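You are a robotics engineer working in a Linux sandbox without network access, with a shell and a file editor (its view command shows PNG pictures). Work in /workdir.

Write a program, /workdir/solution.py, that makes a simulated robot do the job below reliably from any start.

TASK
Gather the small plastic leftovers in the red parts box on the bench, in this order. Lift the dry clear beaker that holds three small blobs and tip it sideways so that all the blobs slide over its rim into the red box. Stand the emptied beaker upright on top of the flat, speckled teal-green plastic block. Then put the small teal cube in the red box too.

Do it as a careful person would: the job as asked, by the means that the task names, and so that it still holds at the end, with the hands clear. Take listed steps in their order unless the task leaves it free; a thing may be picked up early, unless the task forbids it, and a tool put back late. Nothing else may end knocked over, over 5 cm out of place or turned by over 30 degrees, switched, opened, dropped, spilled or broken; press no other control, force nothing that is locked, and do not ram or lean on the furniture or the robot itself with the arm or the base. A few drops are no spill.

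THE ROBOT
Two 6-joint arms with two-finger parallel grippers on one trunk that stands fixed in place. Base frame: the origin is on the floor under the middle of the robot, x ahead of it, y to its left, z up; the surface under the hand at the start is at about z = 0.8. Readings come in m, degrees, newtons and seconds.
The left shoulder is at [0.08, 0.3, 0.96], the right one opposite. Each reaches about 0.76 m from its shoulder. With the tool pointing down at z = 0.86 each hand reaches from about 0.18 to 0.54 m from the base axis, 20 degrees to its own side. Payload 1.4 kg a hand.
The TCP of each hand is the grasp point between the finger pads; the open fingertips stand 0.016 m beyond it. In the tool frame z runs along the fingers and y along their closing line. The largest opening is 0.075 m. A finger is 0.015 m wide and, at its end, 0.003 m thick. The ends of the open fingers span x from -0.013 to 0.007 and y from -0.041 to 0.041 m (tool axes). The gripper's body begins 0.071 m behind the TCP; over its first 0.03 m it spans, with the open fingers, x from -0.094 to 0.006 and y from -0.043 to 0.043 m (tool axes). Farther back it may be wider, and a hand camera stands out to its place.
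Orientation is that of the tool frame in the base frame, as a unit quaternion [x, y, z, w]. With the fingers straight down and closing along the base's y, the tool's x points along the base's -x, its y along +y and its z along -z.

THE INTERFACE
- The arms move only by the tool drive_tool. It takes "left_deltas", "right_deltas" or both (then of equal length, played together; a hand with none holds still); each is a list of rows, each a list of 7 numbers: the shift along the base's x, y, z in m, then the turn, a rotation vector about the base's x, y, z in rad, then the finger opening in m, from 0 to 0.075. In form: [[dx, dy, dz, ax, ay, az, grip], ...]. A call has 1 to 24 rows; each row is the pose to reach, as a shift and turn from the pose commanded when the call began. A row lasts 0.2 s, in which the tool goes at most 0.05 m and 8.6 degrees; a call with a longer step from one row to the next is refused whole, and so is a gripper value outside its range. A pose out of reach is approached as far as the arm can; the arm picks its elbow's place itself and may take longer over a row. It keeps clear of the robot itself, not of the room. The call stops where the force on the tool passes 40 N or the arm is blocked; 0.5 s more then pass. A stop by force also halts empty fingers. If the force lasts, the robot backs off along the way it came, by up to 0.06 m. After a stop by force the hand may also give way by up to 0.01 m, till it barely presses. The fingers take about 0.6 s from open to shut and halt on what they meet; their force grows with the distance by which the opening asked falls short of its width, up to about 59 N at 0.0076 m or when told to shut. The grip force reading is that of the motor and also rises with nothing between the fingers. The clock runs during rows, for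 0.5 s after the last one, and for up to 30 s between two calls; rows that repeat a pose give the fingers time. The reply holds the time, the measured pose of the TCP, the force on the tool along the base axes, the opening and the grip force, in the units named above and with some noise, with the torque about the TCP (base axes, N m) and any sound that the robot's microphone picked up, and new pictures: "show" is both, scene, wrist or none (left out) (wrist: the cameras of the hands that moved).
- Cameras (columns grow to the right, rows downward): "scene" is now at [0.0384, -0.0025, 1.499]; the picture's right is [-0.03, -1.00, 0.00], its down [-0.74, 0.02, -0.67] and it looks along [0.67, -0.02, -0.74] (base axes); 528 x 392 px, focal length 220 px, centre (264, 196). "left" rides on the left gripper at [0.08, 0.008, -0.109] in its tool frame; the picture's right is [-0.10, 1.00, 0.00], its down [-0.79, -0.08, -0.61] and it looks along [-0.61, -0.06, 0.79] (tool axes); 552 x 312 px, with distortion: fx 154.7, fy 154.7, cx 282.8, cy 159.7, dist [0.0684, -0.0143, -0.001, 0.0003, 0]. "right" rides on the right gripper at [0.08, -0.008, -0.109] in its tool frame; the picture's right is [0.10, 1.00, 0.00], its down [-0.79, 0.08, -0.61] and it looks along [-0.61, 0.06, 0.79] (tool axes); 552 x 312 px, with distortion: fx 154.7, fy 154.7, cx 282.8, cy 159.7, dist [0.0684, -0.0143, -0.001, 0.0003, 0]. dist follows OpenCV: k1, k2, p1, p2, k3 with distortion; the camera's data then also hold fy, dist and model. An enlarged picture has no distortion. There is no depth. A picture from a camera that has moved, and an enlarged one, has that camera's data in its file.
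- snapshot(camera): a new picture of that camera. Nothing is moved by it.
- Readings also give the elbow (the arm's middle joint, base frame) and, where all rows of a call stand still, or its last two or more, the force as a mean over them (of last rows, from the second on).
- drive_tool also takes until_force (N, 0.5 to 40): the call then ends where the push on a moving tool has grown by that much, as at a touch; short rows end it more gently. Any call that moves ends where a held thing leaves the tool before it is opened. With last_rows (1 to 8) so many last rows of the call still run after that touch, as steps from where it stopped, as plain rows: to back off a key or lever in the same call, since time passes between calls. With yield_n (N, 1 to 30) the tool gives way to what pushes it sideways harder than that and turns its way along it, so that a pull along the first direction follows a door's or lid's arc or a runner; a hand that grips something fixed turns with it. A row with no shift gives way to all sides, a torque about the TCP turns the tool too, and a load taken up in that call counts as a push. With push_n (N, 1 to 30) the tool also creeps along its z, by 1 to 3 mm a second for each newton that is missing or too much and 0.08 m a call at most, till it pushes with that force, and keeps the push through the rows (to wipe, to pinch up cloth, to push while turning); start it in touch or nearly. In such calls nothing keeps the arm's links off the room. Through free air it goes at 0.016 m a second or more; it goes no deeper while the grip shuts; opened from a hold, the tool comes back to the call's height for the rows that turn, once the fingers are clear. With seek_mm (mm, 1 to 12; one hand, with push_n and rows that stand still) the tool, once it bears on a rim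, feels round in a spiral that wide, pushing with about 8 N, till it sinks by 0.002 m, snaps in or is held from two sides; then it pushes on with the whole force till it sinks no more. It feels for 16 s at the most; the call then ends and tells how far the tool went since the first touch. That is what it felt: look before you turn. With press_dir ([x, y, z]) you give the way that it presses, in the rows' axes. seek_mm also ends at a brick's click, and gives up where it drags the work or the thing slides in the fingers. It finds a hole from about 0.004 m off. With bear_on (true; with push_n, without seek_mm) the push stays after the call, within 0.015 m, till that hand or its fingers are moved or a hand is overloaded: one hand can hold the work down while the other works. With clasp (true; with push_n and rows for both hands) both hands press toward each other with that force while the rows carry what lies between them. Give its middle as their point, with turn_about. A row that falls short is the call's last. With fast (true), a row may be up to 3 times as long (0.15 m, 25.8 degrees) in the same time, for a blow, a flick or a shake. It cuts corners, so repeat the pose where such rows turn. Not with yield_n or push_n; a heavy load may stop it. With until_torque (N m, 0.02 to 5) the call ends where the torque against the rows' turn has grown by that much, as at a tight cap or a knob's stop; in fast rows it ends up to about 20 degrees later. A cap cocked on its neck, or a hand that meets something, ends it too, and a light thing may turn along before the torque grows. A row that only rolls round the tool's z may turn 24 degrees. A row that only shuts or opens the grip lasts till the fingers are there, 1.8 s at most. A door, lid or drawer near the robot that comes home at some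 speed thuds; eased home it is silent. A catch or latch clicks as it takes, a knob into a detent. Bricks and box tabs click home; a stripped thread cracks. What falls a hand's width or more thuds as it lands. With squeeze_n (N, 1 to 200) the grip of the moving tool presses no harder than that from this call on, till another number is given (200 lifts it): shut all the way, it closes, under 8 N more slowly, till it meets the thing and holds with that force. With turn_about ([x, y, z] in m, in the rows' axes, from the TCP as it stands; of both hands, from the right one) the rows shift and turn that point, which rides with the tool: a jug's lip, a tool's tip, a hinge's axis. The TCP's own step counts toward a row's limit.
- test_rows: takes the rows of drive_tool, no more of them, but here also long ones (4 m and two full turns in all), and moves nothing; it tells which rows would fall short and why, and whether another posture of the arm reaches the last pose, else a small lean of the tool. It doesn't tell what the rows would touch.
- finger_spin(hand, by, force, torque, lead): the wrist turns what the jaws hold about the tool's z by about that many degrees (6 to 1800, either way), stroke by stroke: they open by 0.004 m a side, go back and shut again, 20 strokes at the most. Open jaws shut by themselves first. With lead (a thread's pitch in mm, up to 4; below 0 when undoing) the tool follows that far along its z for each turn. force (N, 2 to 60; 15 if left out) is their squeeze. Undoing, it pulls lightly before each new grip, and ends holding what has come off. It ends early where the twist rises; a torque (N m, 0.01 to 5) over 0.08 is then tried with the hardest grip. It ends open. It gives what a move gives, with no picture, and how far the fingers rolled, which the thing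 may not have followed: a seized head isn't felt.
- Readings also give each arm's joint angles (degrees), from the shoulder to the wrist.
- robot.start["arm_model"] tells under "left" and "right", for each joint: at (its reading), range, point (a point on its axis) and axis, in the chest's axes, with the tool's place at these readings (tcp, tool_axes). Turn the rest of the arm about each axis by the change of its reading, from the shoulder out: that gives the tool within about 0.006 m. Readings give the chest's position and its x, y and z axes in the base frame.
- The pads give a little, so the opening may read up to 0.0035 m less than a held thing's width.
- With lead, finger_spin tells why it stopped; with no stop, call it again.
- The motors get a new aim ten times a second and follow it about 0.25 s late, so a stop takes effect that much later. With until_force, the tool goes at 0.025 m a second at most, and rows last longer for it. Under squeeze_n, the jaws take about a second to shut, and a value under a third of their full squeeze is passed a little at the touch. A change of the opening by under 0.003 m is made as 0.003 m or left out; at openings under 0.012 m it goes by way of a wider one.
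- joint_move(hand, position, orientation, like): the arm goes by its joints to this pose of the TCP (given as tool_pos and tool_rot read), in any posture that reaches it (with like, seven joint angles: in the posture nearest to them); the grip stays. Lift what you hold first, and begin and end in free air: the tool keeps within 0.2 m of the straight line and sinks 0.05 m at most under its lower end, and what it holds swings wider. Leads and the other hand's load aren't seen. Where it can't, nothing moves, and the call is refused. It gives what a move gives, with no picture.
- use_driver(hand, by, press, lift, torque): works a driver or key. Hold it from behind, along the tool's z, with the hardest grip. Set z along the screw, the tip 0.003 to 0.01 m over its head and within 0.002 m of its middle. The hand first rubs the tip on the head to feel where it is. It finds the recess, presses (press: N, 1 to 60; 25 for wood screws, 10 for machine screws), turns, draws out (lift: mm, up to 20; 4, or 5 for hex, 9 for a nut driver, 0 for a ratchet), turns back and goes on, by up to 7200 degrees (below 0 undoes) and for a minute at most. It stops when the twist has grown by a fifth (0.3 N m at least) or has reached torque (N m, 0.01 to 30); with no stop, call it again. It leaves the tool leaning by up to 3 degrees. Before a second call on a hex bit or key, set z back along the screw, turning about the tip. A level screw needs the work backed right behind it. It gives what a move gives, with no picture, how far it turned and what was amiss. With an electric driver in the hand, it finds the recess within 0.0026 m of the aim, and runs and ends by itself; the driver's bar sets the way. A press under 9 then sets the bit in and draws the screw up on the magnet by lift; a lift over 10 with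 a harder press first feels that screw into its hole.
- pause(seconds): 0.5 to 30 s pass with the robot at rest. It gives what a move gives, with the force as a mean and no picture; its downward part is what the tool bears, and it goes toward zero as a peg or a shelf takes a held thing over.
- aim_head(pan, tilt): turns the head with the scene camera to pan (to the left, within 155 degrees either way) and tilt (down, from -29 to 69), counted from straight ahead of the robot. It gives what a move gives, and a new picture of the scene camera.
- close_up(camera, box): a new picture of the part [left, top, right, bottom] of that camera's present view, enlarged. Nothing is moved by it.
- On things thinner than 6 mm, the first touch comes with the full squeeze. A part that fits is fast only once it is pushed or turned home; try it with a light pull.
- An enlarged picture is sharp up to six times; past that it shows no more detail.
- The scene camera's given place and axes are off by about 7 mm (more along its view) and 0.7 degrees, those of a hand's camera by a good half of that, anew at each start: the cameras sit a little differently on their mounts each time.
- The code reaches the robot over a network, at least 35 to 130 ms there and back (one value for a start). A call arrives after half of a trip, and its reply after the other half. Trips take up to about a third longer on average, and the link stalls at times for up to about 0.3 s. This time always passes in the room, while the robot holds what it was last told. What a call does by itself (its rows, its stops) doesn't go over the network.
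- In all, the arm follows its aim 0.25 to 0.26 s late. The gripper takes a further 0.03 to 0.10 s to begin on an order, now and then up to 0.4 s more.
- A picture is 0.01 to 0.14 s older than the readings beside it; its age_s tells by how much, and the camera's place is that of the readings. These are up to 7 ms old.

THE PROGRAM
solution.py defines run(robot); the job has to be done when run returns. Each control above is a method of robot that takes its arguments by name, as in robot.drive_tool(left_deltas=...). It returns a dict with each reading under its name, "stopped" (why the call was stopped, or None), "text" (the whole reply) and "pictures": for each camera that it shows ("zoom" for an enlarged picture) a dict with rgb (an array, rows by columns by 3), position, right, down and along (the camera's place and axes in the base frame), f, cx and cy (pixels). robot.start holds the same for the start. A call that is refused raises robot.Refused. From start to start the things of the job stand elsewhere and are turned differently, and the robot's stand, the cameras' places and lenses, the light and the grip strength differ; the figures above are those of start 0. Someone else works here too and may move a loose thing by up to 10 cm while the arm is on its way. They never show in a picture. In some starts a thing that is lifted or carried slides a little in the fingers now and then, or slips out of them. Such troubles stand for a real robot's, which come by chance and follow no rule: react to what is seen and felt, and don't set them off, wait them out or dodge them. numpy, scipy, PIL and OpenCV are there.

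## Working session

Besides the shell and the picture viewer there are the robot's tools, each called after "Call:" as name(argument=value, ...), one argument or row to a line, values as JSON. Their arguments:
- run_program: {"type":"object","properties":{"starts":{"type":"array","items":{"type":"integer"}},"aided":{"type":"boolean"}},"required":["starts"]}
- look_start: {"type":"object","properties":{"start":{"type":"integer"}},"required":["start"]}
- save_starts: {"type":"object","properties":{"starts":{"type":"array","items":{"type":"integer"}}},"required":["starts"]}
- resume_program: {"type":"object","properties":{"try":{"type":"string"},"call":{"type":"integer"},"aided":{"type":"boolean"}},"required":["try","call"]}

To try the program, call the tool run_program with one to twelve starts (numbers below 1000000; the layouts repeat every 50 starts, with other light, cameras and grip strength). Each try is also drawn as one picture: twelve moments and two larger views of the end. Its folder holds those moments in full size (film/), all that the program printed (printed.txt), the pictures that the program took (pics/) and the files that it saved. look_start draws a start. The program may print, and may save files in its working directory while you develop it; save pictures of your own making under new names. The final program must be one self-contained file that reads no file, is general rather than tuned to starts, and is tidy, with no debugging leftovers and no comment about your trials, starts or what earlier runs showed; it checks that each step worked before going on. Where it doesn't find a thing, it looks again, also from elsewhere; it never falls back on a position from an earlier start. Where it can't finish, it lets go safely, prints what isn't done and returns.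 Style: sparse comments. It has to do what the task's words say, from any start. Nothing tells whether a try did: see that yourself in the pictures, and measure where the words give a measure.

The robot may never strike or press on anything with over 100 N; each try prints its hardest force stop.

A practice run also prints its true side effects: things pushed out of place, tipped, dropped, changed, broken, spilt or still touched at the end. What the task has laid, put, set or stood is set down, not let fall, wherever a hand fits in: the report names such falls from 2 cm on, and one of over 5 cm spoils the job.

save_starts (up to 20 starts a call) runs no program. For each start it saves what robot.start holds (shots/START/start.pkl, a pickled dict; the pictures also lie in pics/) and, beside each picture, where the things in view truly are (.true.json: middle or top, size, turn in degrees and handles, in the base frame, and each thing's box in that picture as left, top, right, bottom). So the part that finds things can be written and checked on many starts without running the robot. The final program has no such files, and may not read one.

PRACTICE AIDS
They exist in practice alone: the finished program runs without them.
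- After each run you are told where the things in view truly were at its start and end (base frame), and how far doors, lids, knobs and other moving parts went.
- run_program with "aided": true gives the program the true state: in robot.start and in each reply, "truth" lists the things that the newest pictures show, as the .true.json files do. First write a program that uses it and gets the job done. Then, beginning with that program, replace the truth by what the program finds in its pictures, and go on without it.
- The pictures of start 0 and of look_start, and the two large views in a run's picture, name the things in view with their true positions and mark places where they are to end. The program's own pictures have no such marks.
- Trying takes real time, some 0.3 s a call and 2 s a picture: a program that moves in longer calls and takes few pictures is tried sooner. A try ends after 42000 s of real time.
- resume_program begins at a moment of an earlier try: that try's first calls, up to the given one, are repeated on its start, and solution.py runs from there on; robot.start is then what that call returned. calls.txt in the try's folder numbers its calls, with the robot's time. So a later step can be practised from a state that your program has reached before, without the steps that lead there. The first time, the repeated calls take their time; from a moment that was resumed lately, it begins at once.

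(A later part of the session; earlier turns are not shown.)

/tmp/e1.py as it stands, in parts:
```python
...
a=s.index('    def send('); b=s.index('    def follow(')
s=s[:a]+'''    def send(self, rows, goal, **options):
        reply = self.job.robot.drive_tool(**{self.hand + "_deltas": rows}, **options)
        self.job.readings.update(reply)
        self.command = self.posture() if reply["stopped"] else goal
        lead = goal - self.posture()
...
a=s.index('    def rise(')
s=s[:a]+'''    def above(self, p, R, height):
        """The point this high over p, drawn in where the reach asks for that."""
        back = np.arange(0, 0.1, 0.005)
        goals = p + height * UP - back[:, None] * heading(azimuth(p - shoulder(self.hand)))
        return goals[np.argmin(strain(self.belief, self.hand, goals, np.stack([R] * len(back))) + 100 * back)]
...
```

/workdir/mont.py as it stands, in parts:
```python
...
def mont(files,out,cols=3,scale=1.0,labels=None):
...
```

Call:
run_program(
  starts=[40,41,42,43,44,45,46,47,48,49],
)

```text
start 40: the program ran to its end; ended at 179 s after 96 calls; force stops 0; side effects: none; picture: runs/038_start40/film.png
truly, at the start (base frame, m): lab beaker middle [0.578, -0.088, 0.847], turned 97.0 degrees; red parts box middle [0.666, -0.228, 0.83], turned 95.0 degrees; printed block middle [0.49, 0.152, 0.811], turned 105.0 degrees; test cube middle [0.46, -0.215, 0.812], turned 65.0 degrees; printed bracket middle [0.608, -0.253, 0.821], turned 145.0 degrees; laptop lid middle [0.554, -0.486, 0.813], turned to -0.0 degrees (shut 0.0, open 125.0); laptop middle [0.554, -0.486, 0.805], turned -90.0 degrees; cable comb middle [0.664, -0.208, 0.811], turned 120.0 degrees; sponge middle [0.66, 0.13, 0.816]; used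 print sheet middle [0.718, 0.325, 0.801], turned -90.0 degrees; printed bracket middle [0.727, -0.243, 0.821], turned 95.0 degrees; printed pot middle [0.755, 0.49, 0.822], turned -90.0 degrees
truly, at the end (base frame, m): lab beaker middle [0.488, 0.149, 0.869], turned 81.0 degrees; red parts box middle [0.667, -0.228, 0.83], turned 95.0 degrees; printed block middle [0.49, 0.152, 0.811], turned 105.0 degrees; test cube middle [0.634, -0.206, 0.815], turned 90.0 degrees; laptop lid middle [0.554, -0.486, 0.813], turned to -0.0 degrees (shut 0.0, open 125.0); laptop middle [0.554, -0.486, 0.805], turned -90.0 degrees; printed bracket middle [0.609, -0.253, 0.821], turned 145.0 degrees
truly, parts that move: laptop lid turns from 0 (shut) to 125 (open) degrees: -0 at the start, -0 to -0 on the way, -0 at the end; pliers handle turns from 0 (shut) to 28 (open) degrees: 0 at the start, 0 to 0 on the way, 0 at the end

start 41: the program ran to its end; ended at 170 s after 88 calls; force stops 0; side effects: none; picture: runs/038_start41/film.png
truly, at the start (base frame, m): lab beaker middle [0.611, 0.075, 0.847], turned -169.0 degrees; red parts box middle [0.483, -0.182, 0.83], turned -97.0 degrees; printed block middle [0.334, 0.145, 0.811], turned -27.0 degrees; test cube middle [0.486, -0.047, 0.812], turned 12.0 degrees; cable comb middle [0.481, -0.202, 0.811], turned -72.0 degrees; printed bracket middle [0.426, -0.155, 0.821], turned -97.0 degrees; laptop lid middle [0.504, -0.436, 0.813], turned to -0.0 degrees (shut 0.0, open 125.0); laptop middle [0.504, -0.436, 0.805], turned -90.0 degrees; printed bracket middle [0.545, -0.17, 0.821], turned -47.0 degrees; sponge middle [0.61, 0.18, 0.816]; used print sheet middle [0.668, 0.375, 0.801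], turned -90.0 degrees; printed pot middle [0.705, 0.54, 0.822], turned -90.0 degrees; glue stick middle [0.81, 0.2, 0.848], turned -90.0 degrees
truly, at the end (base frame, m): lab beaker middle [0.334, 0.145, 0.869], turned -122.0 degrees; red parts box middle [0.484, -0.182, 0.83], turned -97.0 degrees; purge blob middle [0.51, -0.155, 0.808], turned 9.0 degrees; printed block middle [0.334, 0.145, 0.811], turned -27.0 degrees; test cube middle [0.476, -0.145, 0.815], turned 75.0 degrees; laptop lid middle [0.504, -0.436, 0.813], turned to -0.0 degrees (shut 0.0, open 125.0); laptop middle [0.504, -0.436, 0.805], turned -90.0 degrees; cable comb middle [0.481, -0.202, 0.811], turned -72.0 degrees; printed bracket middle [0.427, -0.155, 0.821], turned -97.0 degrees; printed bracket middle [0.546, -0.169, 0.821], turned -47.0 degrees; used print sheet middle [0.668, 0.375, 0.801], turned -90.0 degrees
truly, parts that move: laptop lid turns from 0 (shut) to 125 (open) degrees: -0 at the start, -0 to -0 on the way, -0 at the end; pliers handle turns from 0 (shut) to 28 (open) degrees: 0 at the start, 0 to 0 on the way, 0 at the end

start 42: the program ran to its end; ended at 185 s after 94 calls; force stops 0; side effects: none; picture: runs/038_start42/film.png
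truly, at the start (base frame, m): lab beaker middle [0.583, 0.073, 0.847], turned 61.0 degrees; red parts box middle [0.532, -0.126, 0.83], turned -80.0 degrees; printed block middle [0.438, 0.12, 0.811], turned 18.0 degrees; test cube middle [0.357, -0.027, 0.812], turned 88.0 degrees; laptop lid middle [0.554, -0.386, 0.813], turned to -0.0 degrees (shut 0.0, open 125.0); laptop middle [0.554, -0.386, 0.805], turned -90.0 degrees; printed bracket middle [0.469, -0.117, 0.821], turned -80.0 degrees; cable comb middle [0.536, -0.146, 0.811], turned -55.0 degrees; sponge middle [0.66, 0.23, 0.816]; printed bracket middle [0.588, -0.096, 0.821], turned -30.0 degrees; used print sheet middle [0.718, 0.425, 0.801], turned -90.0 degrees
truly, at the end (base frame, m): lab beaker middle [0.437, 0.116, 0.869], turned 81.0 degrees; red parts box middle [0.533, -0.125, 0.83], turned -80.0 degrees; printed block middle [0.438, 0.12, 0.811], turned 18.0 degrees; test cube middle [0.518, -0.092, 0.815], turned 95.0 degrees; laptop lid middle [0.554, -0.386, 0.813], turned to -0.0 degrees (shut 0.0, open 125.0); laptop middle [0.554, -0.386, 0.805], turned -90.0 degrees; printed bracket middle [0.47, -0.116, 0.821], turned -80.0 degrees; cable comb middle [0.536, -0.145, 0.811], turned -55.0 degrees
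truly, parts that move: laptop lid turns from 0 (shut) to 125 (open) degrees: -0 at the start, -0 to -0 on the way, -0 at the end; pliers handle turns from 0 (shut) to 28 (open) degrees: 0 at the start, 0 to 0 on the way, 0 at the end

start 43: the program ran to its end; ended at 165 s after 89 calls; force stops 0; side effects: none; picture: runs/038_start43/film.png
truly, at the start (base frame, m): lab beaker middle [0.637, 0.041, 0.847], turned 178.0 degrees; red parts box middle [0.662, -0.132, 0.83], turned -101.0 degrees; printed block middle [0.378, -0.035, 0.811], turned 60.0 degrees; test cube middle [0.421, -0.138, 0.812], turned -55.0 degrees; laptop lid middle [0.504, -0.436, 0.813], turned to -0.0 degrees (shut 0.0, open 125.0); laptop middle [0.504, -0.436, 0.805], turned -90.0 degrees; sponge middle [0.61, 0.18, 0.816]; used print sheet middle [0.668, 0.375, 0.801], turned -90.0 degrees; printed bracket middle [0.607, -0.101, 0.821], turned -101.0 degrees; cable comb middle [0.658, -0.152, 0.811], turned -76.0 degrees; printed bracket middle [0.725, -0.124, 0.821], turned -51.0 degrees; printed pot middle [0.705, 0.54, 0.822], turned -90.0 degrees; glue stick middle [0.81, 0.2, 0.848], turned -90.0 degrees
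truly, at the end (base frame, m): lab beaker middle [0.387, -0.029, 0.869], turned -174.0 degrees; red parts box middle [0.662, -0.132, 0.83], turned -101.0 degrees; printed block middle [0.378, -0.035, 0.811], turned 60.0 degrees; test cube middle [0.685, -0.092, 0.815], turned -74.0 degrees; laptop lid middle [0.504, -0.436, 0.813], turned to -0.0 degrees (shut 0.0, open 125.0); laptop middle [0.504, -0.436, 0.805], turned -90.0 degrees; used print sheet middle [0.668, 0.375, 0.801], turned -90.0 degrees
truly, parts that move: laptop lid turns from 0 (shut) to 125 (open) degrees: -0 at the start, -0 to -0 on the way, -0 at the end; pliers handle turns from 0 (shut) to 28 (open) degrees: 0 at the start, 0 to 0 on the way, 0 at the end

start 44: the program ran to its end; ended at 175 s after 87 calls; force stops 0; side effects: none; picture: runs/038_start44/film.png
truly, at the start (base frame, m): lab beaker middle [0.599, 0.065, 0.847], turned 174.0 degrees; red parts box middle [0.55, -0.081, 0.83], turned 95.0 degrees; printed block middle [0.487, 0.216, 0.811], turned -82.0 degrees; test cube middle [0.391, -0.04, 0.812], turned 170.0 degrees; laptop lid middle [0.554, -0.386, 0.813], turned to -0.0 degrees (shut 0.0, open 125.0); laptop middle [0.554, -0.386, 0.805], turned -90.0 degrees; printed bracket middle [0.492, -0.106, 0.821], turned 145.0 degrees; sponge middle [0.66, 0.23, 0.816]; cable comb middle [0.548, -0.061, 0.811], turned 120.0 degrees; printed bracket middle [0.611, -0.096, 0.821], turned 95.0 degrees; used print sheet middle [0.718, 0.425, 0.801], turned -90.0 degrees
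truly, at the end (base frame, m): lab beaker middle [0.492, 0.221, 0.869], turned -143.0 degrees; red parts box middle [0.55, -0.081, 0.83], turned 95.0 degrees; printed block middle [0.487, 0.216, 0.811], turned -81.0 degrees; test cube middle [0.514, -0.058, 0.818], turned -171.0 degrees; laptop lid middle [0.554, -0.386, 0.813], turned to -0.0 degrees (shut 0.0, open 125.0); laptop middle [0.554, -0.386, 0.805], turned -90.0 degrees; printed bracket middle [0.492, -0.106, 0.821], turned 145.0 degrees
truly, parts that move: laptop lid turns from 0 (shut) to 125 (open) degrees: -0 at the start, -0 to -0 on the way, -0 at the end; pliers handle turns from 0 (shut) to 28 (open) degrees: 0 at the start, 0 to 0 on the way, 0 at the end

start 45: the program ran to its end; ended at 184 s after 89 calls; force stops 0; side effects: none; picture: runs/038_start45/film.png
truly, at the start (base frame, m): lab beaker middle [0.58, 0.02, 0.847], turned -138.0 degrees; red parts box middle [0.436, -0.161, 0.83], turned -96.0 degrees; printed block middle [0.33, 0.169, 0.811], turned -168.0 degrees; test cube middle [0.363, -0.047, 0.812], turned 0.0 degrees; cable comb middle [0.434, -0.181, 0.811], turned -71.0 degrees; printed bracket middle [0.378, -0.135, 0.821], turned -96.0 degrees; laptop lid middle [0.504, -0.436, 0.813], turned to -0.0 degrees (shut 0.0, open 125.0); laptop middle [0.504, -0.436, 0.805], turned -90.0 degrees; printed bracket middle [0.498, -0.147, 0.821], turned -46.0 degrees; sponge middle [0.61, 0.18, 0.816]; used print sheet middle [0.668, 0.375, 0.801], turned -90.0 degrees; printed pot middle [0.705, 0.54, 0.822], turned -90.0 degrees; glue stick middle [0.81, 0.2, 0.848], turned -90.0 degrees
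truly, at the end (base frame, m): lab beaker middle [0.332, 0.173, 0.869], turned -101.0 degrees; red parts box middle [0.436, -0.161, 0.83], turned -96.0 degrees; purge blob middle [0.432, -0.1, 0.805], turned 1.0 degrees; purge blob middle [0.442, -0.134, 0.805], turned -18.0 degrees; purge blob middle [0.459, -0.138, 0.805], turned -63.0 degrees; printed block middle [0.33, 0.169, 0.811], turned -168.0 degrees; test cube middle [0.483, -0.191, 0.815], turned -8.0 degrees; laptop lid middle [0.504, -0.436, 0.813], turned to -0.0 degrees (shut 0.0, open 125.0); laptop middle [0.504, -0.436, 0.805], turned -90.0 degrees; cable comb middle [0.434, -0.181, 0.811], turned -71.0 degrees; printed bracket middle [0.378, -0.135, 0.821], turned -94.0 degrees; printed bracket middle [0.498, -0.147, 0.821], turned -46.0 degrees; used print sheet middle [0.668, 0.375, 0.801], turned -90.0 degrees
truly, parts that move: laptop lid turns from 0 (shut) to 125 (open) degrees: -0 at the start, -0 to -0 on the way, -0 at the end; pliers handle turns from 0 (shut) to 28 (open) degrees: 0 at the start, 0 to 0 on the way, 0 at the end

start 46: the program ran to its end; ended at 179 s after 102 calls; force stops 0; side effects: none; picture: runs/038_start46/film.png
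truly, at the start (base frame, m): lab beaker middle [0.744, 0.084, 0.847], turned -17.0 degrees; red parts box middle [0.682, -0.096, 0.83], turned -67.0 degrees; printed block middle [0.469, 0.201, 0.811], turned -134.0 degrees; test cube middle [0.523, 0.043, 0.812], turned -91.0 degrees; laptop lid middle [0.554, -0.386, 0.813], turned to -0.0 degrees (shut 0.0, open 125.0); laptop middle [0.554, -0.386, 0.805], turned -90.0 degrees; sponge middle [0.66, 0.23, 0.816]; printed bracket middle [0.619, -0.101, 0.821], turned -67.0 degrees; cable comb middle [0.69, -0.114, 0.811], turned -42.0 degrees; used print sheet middle [0.718, 0.425, 0.801], turned -90.0 degrees; printed bracket middle [0.729, -0.054, 0.821], turned -17.0 degrees
truly, at the end (base frame, m): lab beaker middle [0.465, 0.201, 0.869], turned -11.0 degrees; red parts box middle [0.682, -0.096, 0.83], turned -67.0 degrees; printed block middle [0.469, 0.201, 0.811], turned -134.0 degrees; test cube middle [0.678, -0.061, 0.815], turned -42.0 degrees; laptop lid middle [0.554, -0.386, 0.813], turned to -0.0 degrees (shut 0.0, open 125.0); laptop middle [0.554, -0.386, 0.805], turned -90.0 degrees
truly, parts that move: laptop lid turns from 0 (shut) to 125 (open) degrees: -0 at the start, -0 to -0 on the way, -0 at the end; pliers handle turns from 0 (shut) to 28 (open) degrees: 0 at the start, 0 to 0 on the way, 0 at the end
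Setback: the cube is not where it was

start 47: the program ran to its end; ended at 174 s after 90 calls; force stops 0; side effects: none; picture: runs/038_start47/film.png
truly, at the start (base frame, m): lab beaker middle [0.631, 0.122, 0.847], turned 172.0 degrees; red parts box middle [0.526, -0.079, 0.83], turned 95.0 degrees; printed block middle [0.417, 0.195, 0.811], turned -126.0 degrees; test cube middle [0.329, -0.125, 0.812], turned -151.0 degrees; laptop lid middle [0.504, -0.386, 0.813], turned to -0.0 degrees (shut 0.0, open 125.0); laptop middle [0.504, -0.386, 0.805], turned -90.0 degrees; printed bracket middle [0.468, -0.104, 0.821], turned 145.0 degrees; sponge middle [0.61, 0.23, 0.816]; cable comb middle [0.524, -0.059, 0.811], turned 120.0 degrees; printed bracket middle [0.587, -0.094, 0.821], turned 95.0 degrees; used print sheet middle [0.668, 0.425, 0.801], turned -90.0 degrees; glue stick middle [0.81, 0.25, 0.848], turned -90.0 degrees; printed pot middle [0.705, 0.59, 0.822], turned -90.0 degrees
truly, at the end (base frame, m): lab beaker middle [0.425, 0.193, 0.869], turned 167.0 degrees; red parts box middle [0.528, -0.078, 0.83], turned 95.0 degrees; printed block middle [0.417, 0.195, 0.811], turned -127.0 degrees; test cube middle [0.577, -0.037, 0.815], turned -110.0 degrees; laptop lid middle [0.504, -0.386, 0.813], turned to -0.0 degrees (shut 0.0, open 125.0); laptop middle [0.504, -0.386, 0.805], turned -90.0 degrees; sponge middle [0.61, 0.23, 0.816]; used print sheet middle [0.668, 0.425, 0.801], turned -90.0 degrees; printed bracket middle [0.469, -0.104, 0.821], turned 146.0 degrees
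truly, parts that move: laptop lid turns from 0 (shut) to 125 (open) degrees: -0 at the start, -0 to -0 on the way, -0 at the end; pliers handle turns from 0 (shut) to 28 (open) degrees: 0 at the start, 0 to 0 on the way, 0 at the end

start 48: the program ran to its end; ended at 171 s after 92 calls; force stops 0; side effects: none; picture: runs/038_start48/film.png
truly, at the start (base frame, m): lab beaker middle [0.58, 0.085, 0.847], turned -18.0 degrees; red parts box middle [0.6, -0.146, 0.83], turned 159.0 degrees; printed block middle [0.412, 0.133, 0.811], turned 135.0 degrees; test cube middle [0.367, -0.101, 0.812], turned 136.0 degrees; laptop lid middle [0.504, -0.436, 0.813], turned to -0.0 degrees (shut 0.0, open 125.0); laptop middle [0.504, -0.436, 0.805], turned -90.0 degrees; printed bracket middle [0.598, -0.209, 0.821], turned -151.0 degrees; sponge middle [0.61, 0.18, 0.816]; cable comb middle [0.581, -0.139, 0.811], turned -176.0 degrees; used print sheet middle [0.668, 0.375, 0.801], turned -90.0 degrees; printed bracket middle [0.64, -0.097, 0.821], turned 159.0 degrees; printed pot middle [0.705, 0.54, 0.822], turned -90.0 degrees; glue stick middle [0.81, 0.2, 0.848], turned -90.0 degrees
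truly, at the end (base frame, m): lab beaker middle [0.409, 0.135, 0.869], turned 3.0 degrees; red parts box middle [0.6, -0.146, 0.83], turned 159.0 degrees; printed block middle [0.412, 0.133, 0.811], turned 135.0 degrees; test cube middle [0.649, -0.151, 0.815], turned 69.0 degrees; laptop lid middle [0.504, -0.436, 0.813], turned to -0.0 degrees (shut 0.0, open 125.0); laptop middle [0.504, -0.436, 0.805], turned -90.0 degrees; used print sheet middle [0.668, 0.375, 0.801], turned -90.0 degrees; printed bracket middle [0.598, -0.209, 0.821], turned -151.0 degrees
truly, parts that move: laptop lid turns from 0 (shut) to 125 (open) degrees: -0 at the start, -0 to -0 on the way, -0 at the end; pliers handle turns from 0 (shut) to 28 (open) degrees: 0 at the start, 0 to 0 on the way, 0 at the end

start 49: the program ran to its end; ended at 170 s after 88 calls; force stops 0; side effects: none; picture: runs/038_start49/film.png
truly, at the start (base frame, m): lab beaker middle [0.467, 0.116, 0.847], turned 113.0 degrees; red parts box middle [0.637, -0.07, 0.83], turned 83.0 degrees; printed block middle [0.466, 0.286, 0.811], turned -95.0 degrees; test cube middle [0.427, 0.039, 0.812], turned 4.0 degrees; laptop lid middle [0.504, -0.386, 0.813], turned to -0.0 degrees (shut 0.0, open 125.0); laptop middle [0.504, -0.386, 0.805], turned -90.0 degrees; sponge middle [0.61, 0.23, 0.816]; printed bracket middle [0.575, -0.082, 0.821], turned 133.0 degrees; used print sheet middle [0.668, 0.425, 0.801], turned -90.0 degrees; cable comb middle [0.64, -0.05, 0.811], turned 108.0 degrees; printed bracket middle [0.694, -0.097, 0.821], turned 83.0 degrees; glue stick middle [0.81, 0.25, 0.848], turned -90.0 degrees; printed pot middle [0.705, 0.59, 0.822], turned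 -90.0 degrees
truly, at the end (base frame, m): lab beaker middle [0.466, 0.285, 0.869], turned 101.0 degrees; red parts box middle [0.637, -0.07, 0.83], turned 83.0 degrees; printed block middle [0.466, 0.286, 0.811], turned -95.0 degrees; test cube middle [0.6, -0.051, 0.815], turned -8.0 degrees; laptop lid middle [0.504, -0.386, 0.813], turned to -0.0 degrees (shut 0.0, open 125.0); laptop middle [0.504, -0.386, 0.805], turned -90.0 degrees; sponge middle [0.61, 0.23, 0.816]; used print sheet middle [0.668, 0.425, 0.801], turned -90.0 degrees
truly, parts that move: laptop lid turns from 0 (shut) to 125 (open) degrees: -0 at the start, -0 to -0 on the way, -0 at the end; pliers handle turns from 0 (shut) to 28 (open) degrees: 0 at the start, 0 to 0 on the way, 0 at the end
```

```bash
cd /workdir; md5sum solution.py final_a.py; ls runs | tail -12; ls runs/038_start40 runs/038_start40/pics; cat runs/038_start40/printed.txt; cat mont.py
```

```text
4c5fd7fcc9574bb309459a12861657e4  solution.py
4c5fd7fcc9574bb309459a12861657e4  final_a.py
036_start116
037_start60
038_start40
038_start41
038_start42
038_start43
038_start44
038_start45
038_start46
038_start47
038_start48
038_start49
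runs/038_start40:
calls.txt
film
film.png
pics
printed.txt
solution.py

runs/038_start40/pics:
000_left.json
000_left.png
000_right.json
000_right.png
000_scene.json
000_scene.png
007_zoom.json
007_zoom.png
008_zoom.json
008_zoom.png
009_zoom.json
009_zoom.png
010_zoom.json
010_zoom.png
013_right.json
013_right.png
016_right.json
016_right.png
022_right.json
022_right.png
023_zoom.json
023_zoom.png
027_right.json
027_right.png
028_zoom.json
028_zoom.png
034_right.json
034_right.png
041_right.json
041_right.png
050_zoom.json
050_zoom.png
052_zoom.json
052_zoom.png
053_right.json
053_right.png
056_right.json
056_right.png
059_right.json
059_right.png
067_right.json
067_right.png
075_zoom.json
075_zoom.png
076_zoom.json
076_zoom.png
077_zoom.json
077_zoom.png
079_right.json
079_right.png
082_right.json
082_right.png
085_right.json
085_right.png
091_right.json
091_right.png
094_right.json
094_right.png
112_right.json
112_right.png
117_zoom.json
117_zoom.png
118_zoom.json
118_zoom.png
119_zoom.json
119_zoom.png
import sys,cv2,numpy as np
def mont(files,out,cols=3,scale=1.0,labels=None):
    ims=[cv2.imread(f) if isinstance(f,str) else f for f in files]
    ims=[cv2.resize(i,None,fx=scale,fy=scale,interpolation=cv2.INTER_CUBIC if scale>1 else cv2.INTER_AREA) for i in ims]
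    h=max(i.shape[0] for i in ims); w=max(i.shape[1] for i in ims)
    rows=(len(ims)+cols-1)//cols
    M=np.zeros((rows*h,cols*w,3),np.uint8)
    for k,i in enumerate(ims):
        r,c=divmod(k,cols); M[r*h:r*h+i.shape[0],c*w:c*w+i.shape[1]]=i
        if labels: cv2.putText(M,str(labels[k]),(c*w+4,r*h+16),cv2.FONT_HERSHEY_SIMPLEX,0.55,(0,255,255),1,cv2.LINE_AA)
    cv2.imwrite(out,M)
if __name__=='__main__':
    out=sys.argv[1]; cols=int(sys.argv[2]); sc=float(sys.argv[3]); f=sys.argv[4:]
    mont(f,out,cols,sc,[x.split('/')[-1][:-4] for x in f])
```

```bash
cd /workdir; python -c "
from mont import mont
import glob
f=sorted(glob.glob('runs/038_start40/pics/*.png'))
f=[x for x in f if int(x.split('/')[-1][:3])>=50]
mont(f,'v/a.png',4,0.7,[x.split('/')[-1][:-4] for x in f])
"; for s in 40 41 42 43 44 45 46 47 48 49; do echo $s $(ls runs/038_start$s/pics/*.png | xargs -n1 basename | sed 's/.png//' | tail -16); done
```

```text
40 053_right 056_right 059_right 067_right 075_zoom 076_zoom 077_zoom 079_right 082_right 085_right 091_right 094_right 112_right 117_zoom 118_zoom 119_zoom
41 049_right 052_right 055_right 062_right 070_zoom 071_zoom 072_zoom 075_right 077_right 081_right 087_right 089_right 102_right 107_zoom 108_zoom 109_zoom
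42 055_right 058_right 061_right 069_right 077_zoom 078_zoom 079_zoom 082_right 084_right 088_right 094_right 096_right 110_right 115_zoom 116_zoom 117_zoom
43 051_right 054_right 058_right 066_right 074_zoom 075_zoom 076_zoom 078_right 081_right 084_right 091_right 093_right 105_right 109_zoom 110_zoom 111_zoom
44 051_right 054_right 057_right 063_right 071_zoom 072_zoom 073_zoom 075_right 078_right 081_right 087_right 090_right 101_right 106_zoom 107_zoom 108_zoom
45 055_right 064_right 071_zoom 072_zoom 074_zoom 076_right 079_right 080_zoom 083_right 084_zoom 091_right 093_right 105_right 109_zoom 110_zoom 111_zoom
46 076_right 078_right 082_right 083_zoom 088_zoom 089_zoom 090_zoom 093_right 095_right 099_right 105_right 107_right 120_right 125_zoom 126_zoom 127_zoom
47 052_left 055_left 059_left 067_left 075_zoom 076_zoom 078_zoom 080_right 083_right 086_right 092_right 095_right 106_right 111_zoom 112_zoom 113_zoom
48 055_right 058_right 062_right 070_right 078_zoom 079_zoom 080_zoom 083_right 085_right 089_right 095_right 097_right 108_right 113_zoom 114_zoom 115_zoom
49 049_right 052_right 055_right 063_right 072_zoom 073_zoom 074_zoom 077_right 079_right 083_right 089_right 091_right 103_right 108_zoom 109_zoom 110_zoom
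```

View /workdir/v/a.png

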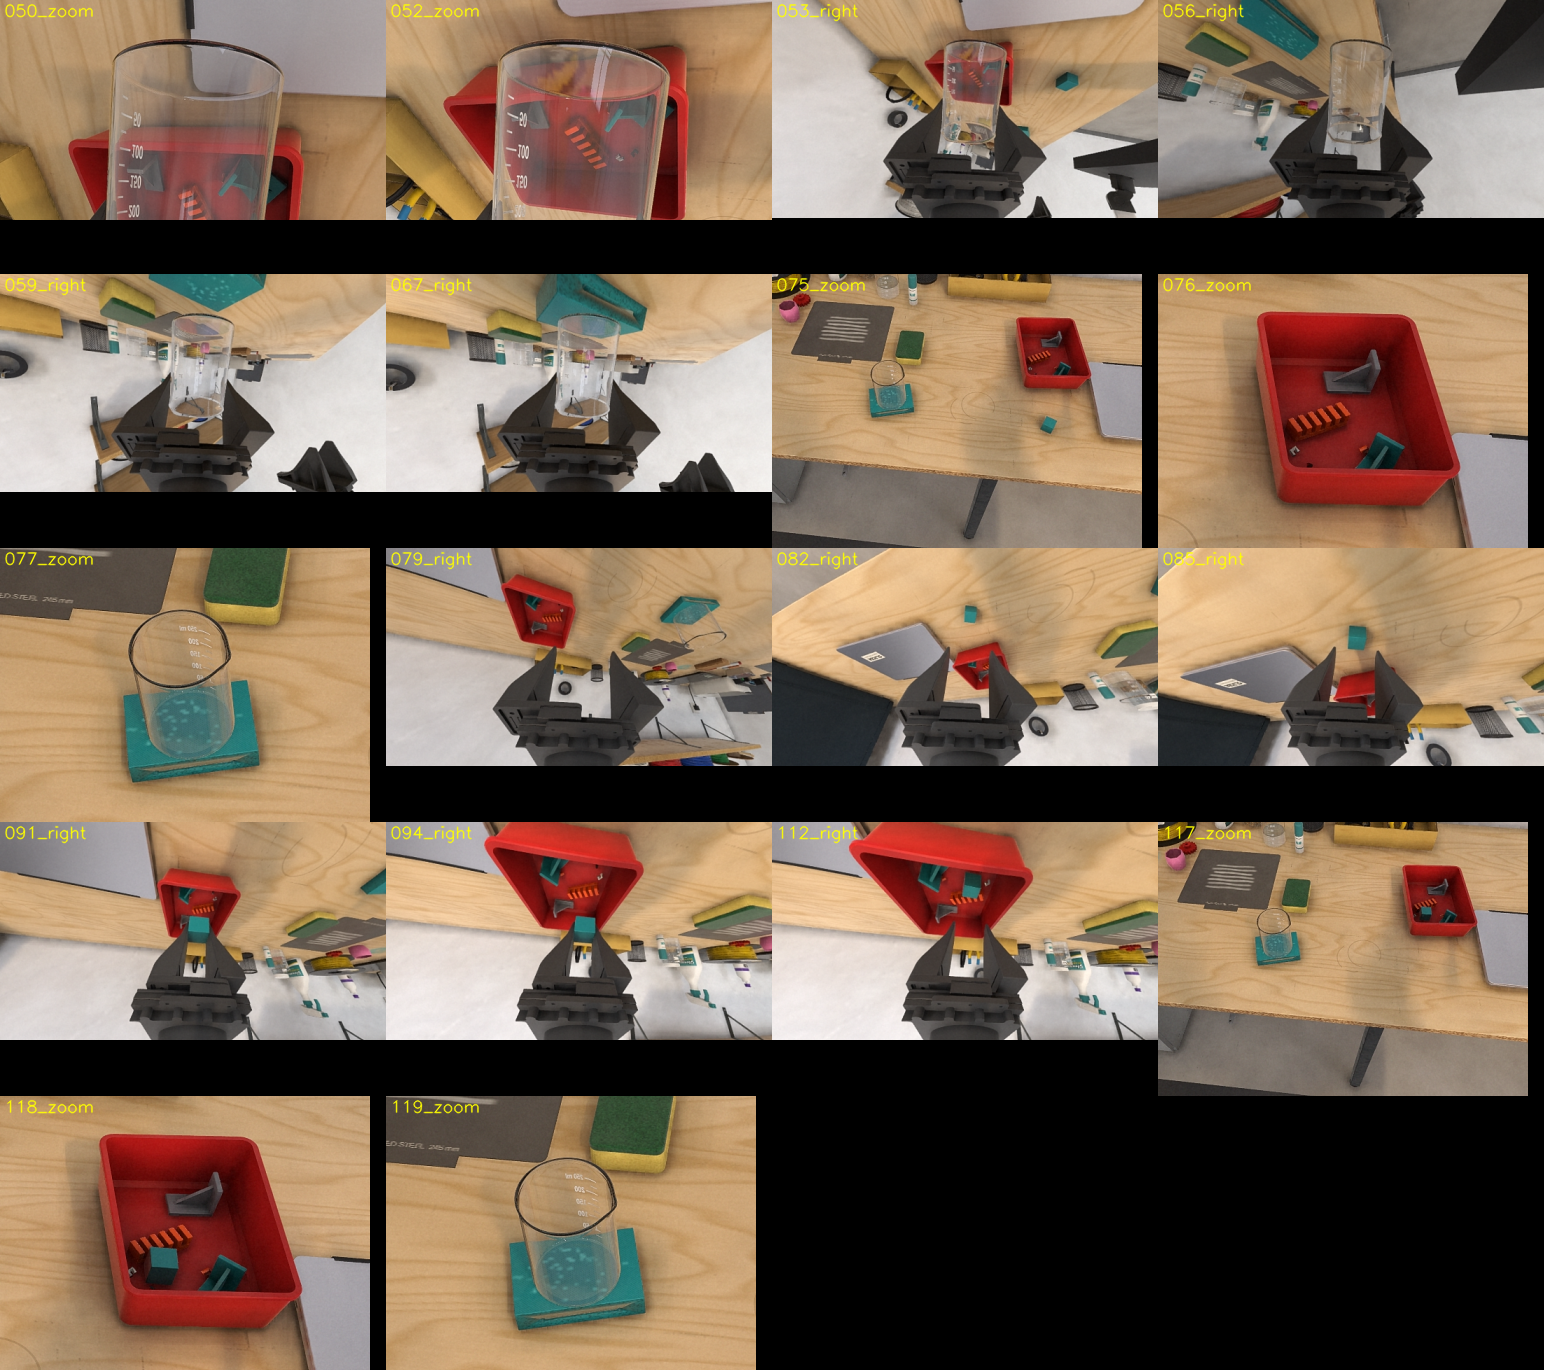

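```bash
cd /workdir; cat > vb.py <<'E'
import sys,glob,cv2,numpy as np
from mont import mont
def redcrop(im,size=500):
    hsv=cv2.cvtColor(im,cv2.COLOR_BGR2HSV)
    m=(((hsv[...,0]<7)|(hsv[...,0]>172))&(hsv[...,1]>130)&(hsv[...,2]>40)).astype(np.uint8)
    m=cv2.morphologyEx(m,cv2.MORPH_CLOSE,np.ones((5,5)))
    n,l,st,_=cv2.connectedComponentsWithStats(m)
    if n<2: return cv2.resize(im,(size,size*im.shape[0]//im.shape[1]))
    k=1+np.argmax(st[1:,4]); x,y,w,h=st[k,:4]
    c=im[max(0,y-4):y+h+4,max(0,x-4):x+w+4]
    s=size/max(c.shape[:2])
    c=cv2.resize(c,None,fx=s,fy=s,interpolation=cv2.INTER_CUBIC)
    return (255*(c/255.)**0.75).astype(np.uint8)
ims=[];lab=[]
for s in sys.argv[1:]:
    f=sorted(glob.glob(f'runs/038_start{s}/pics/*.png'))
    z=[x for x in f if 'zoom' in x]; h=[x for x in f if 'zoom' not in x and 'scene' not in x]
    # box close-up before the cube
    import json
    best=None
    cand=z[:-3][-6:]
    def red(x):
        hsv=cv2.cvtColor(cv2.imread(x),cv2.COLOR_BGR2HSV)
        return ((((hsv[...,0]<7)|(hsv[...,0]>172))&(hsv[...,1]>130)).mean())
    best=[x for x in cand if red(x)>0.12]
    best=best[-1] if best else cand[-2]
    for x in (best,h[-2],h[-1]):
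        ims.append(redcrop(cv2.imread(x))); lab.append(s+' '+x.split('/')[-1][:-4])
mont(ims,'v/a.png',3,1.0,lab)
E
python vb.py 40 41 42
```

```text
(no output)
```

View /workdir/v/a.png

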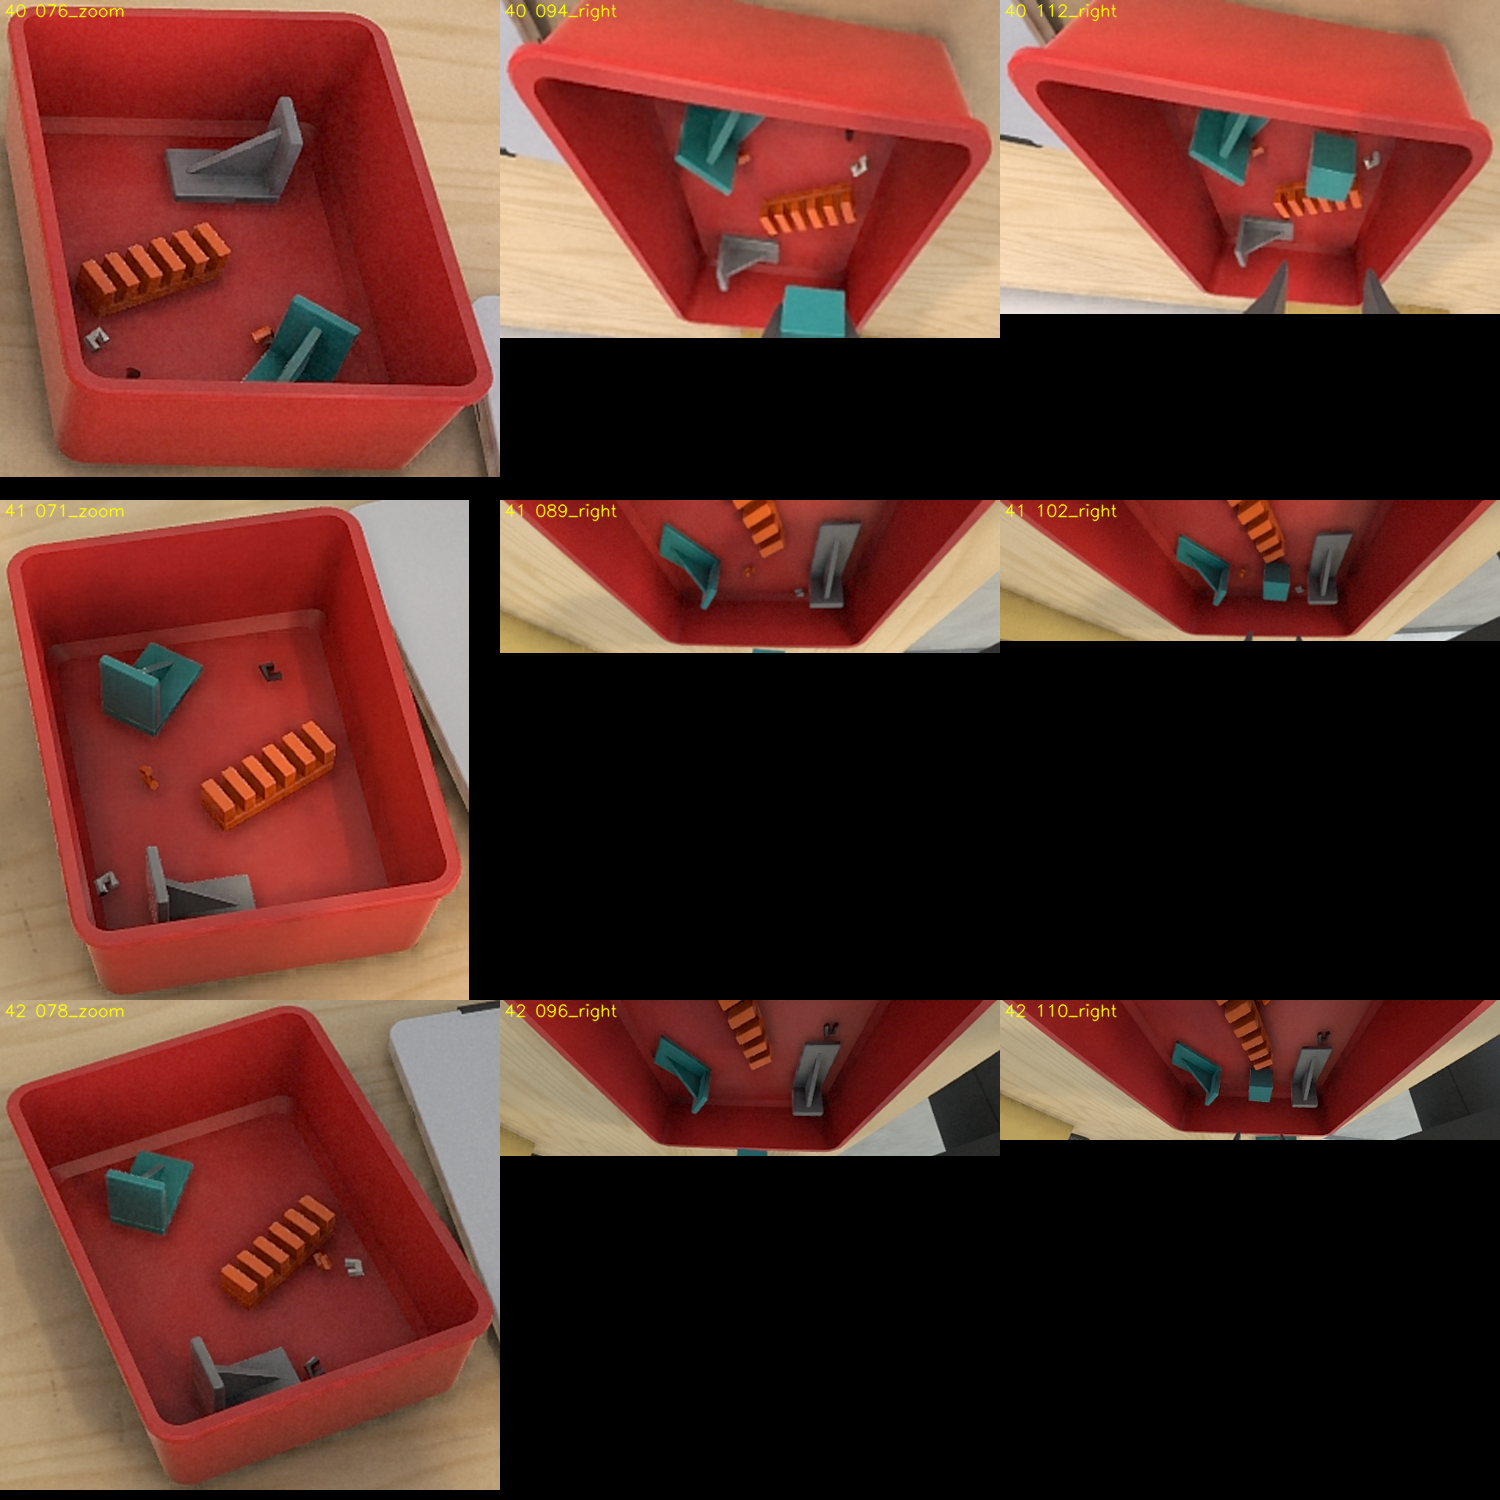

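```bash
cd /workdir; python vb.py 43 44 45; cp v/a.png v/b1.png; python vb.py 46 47 48;  cp v/a.png v/b2.png; python vb.py 49; cp v/a.png v/b3.png
```

```text
(no output)
```

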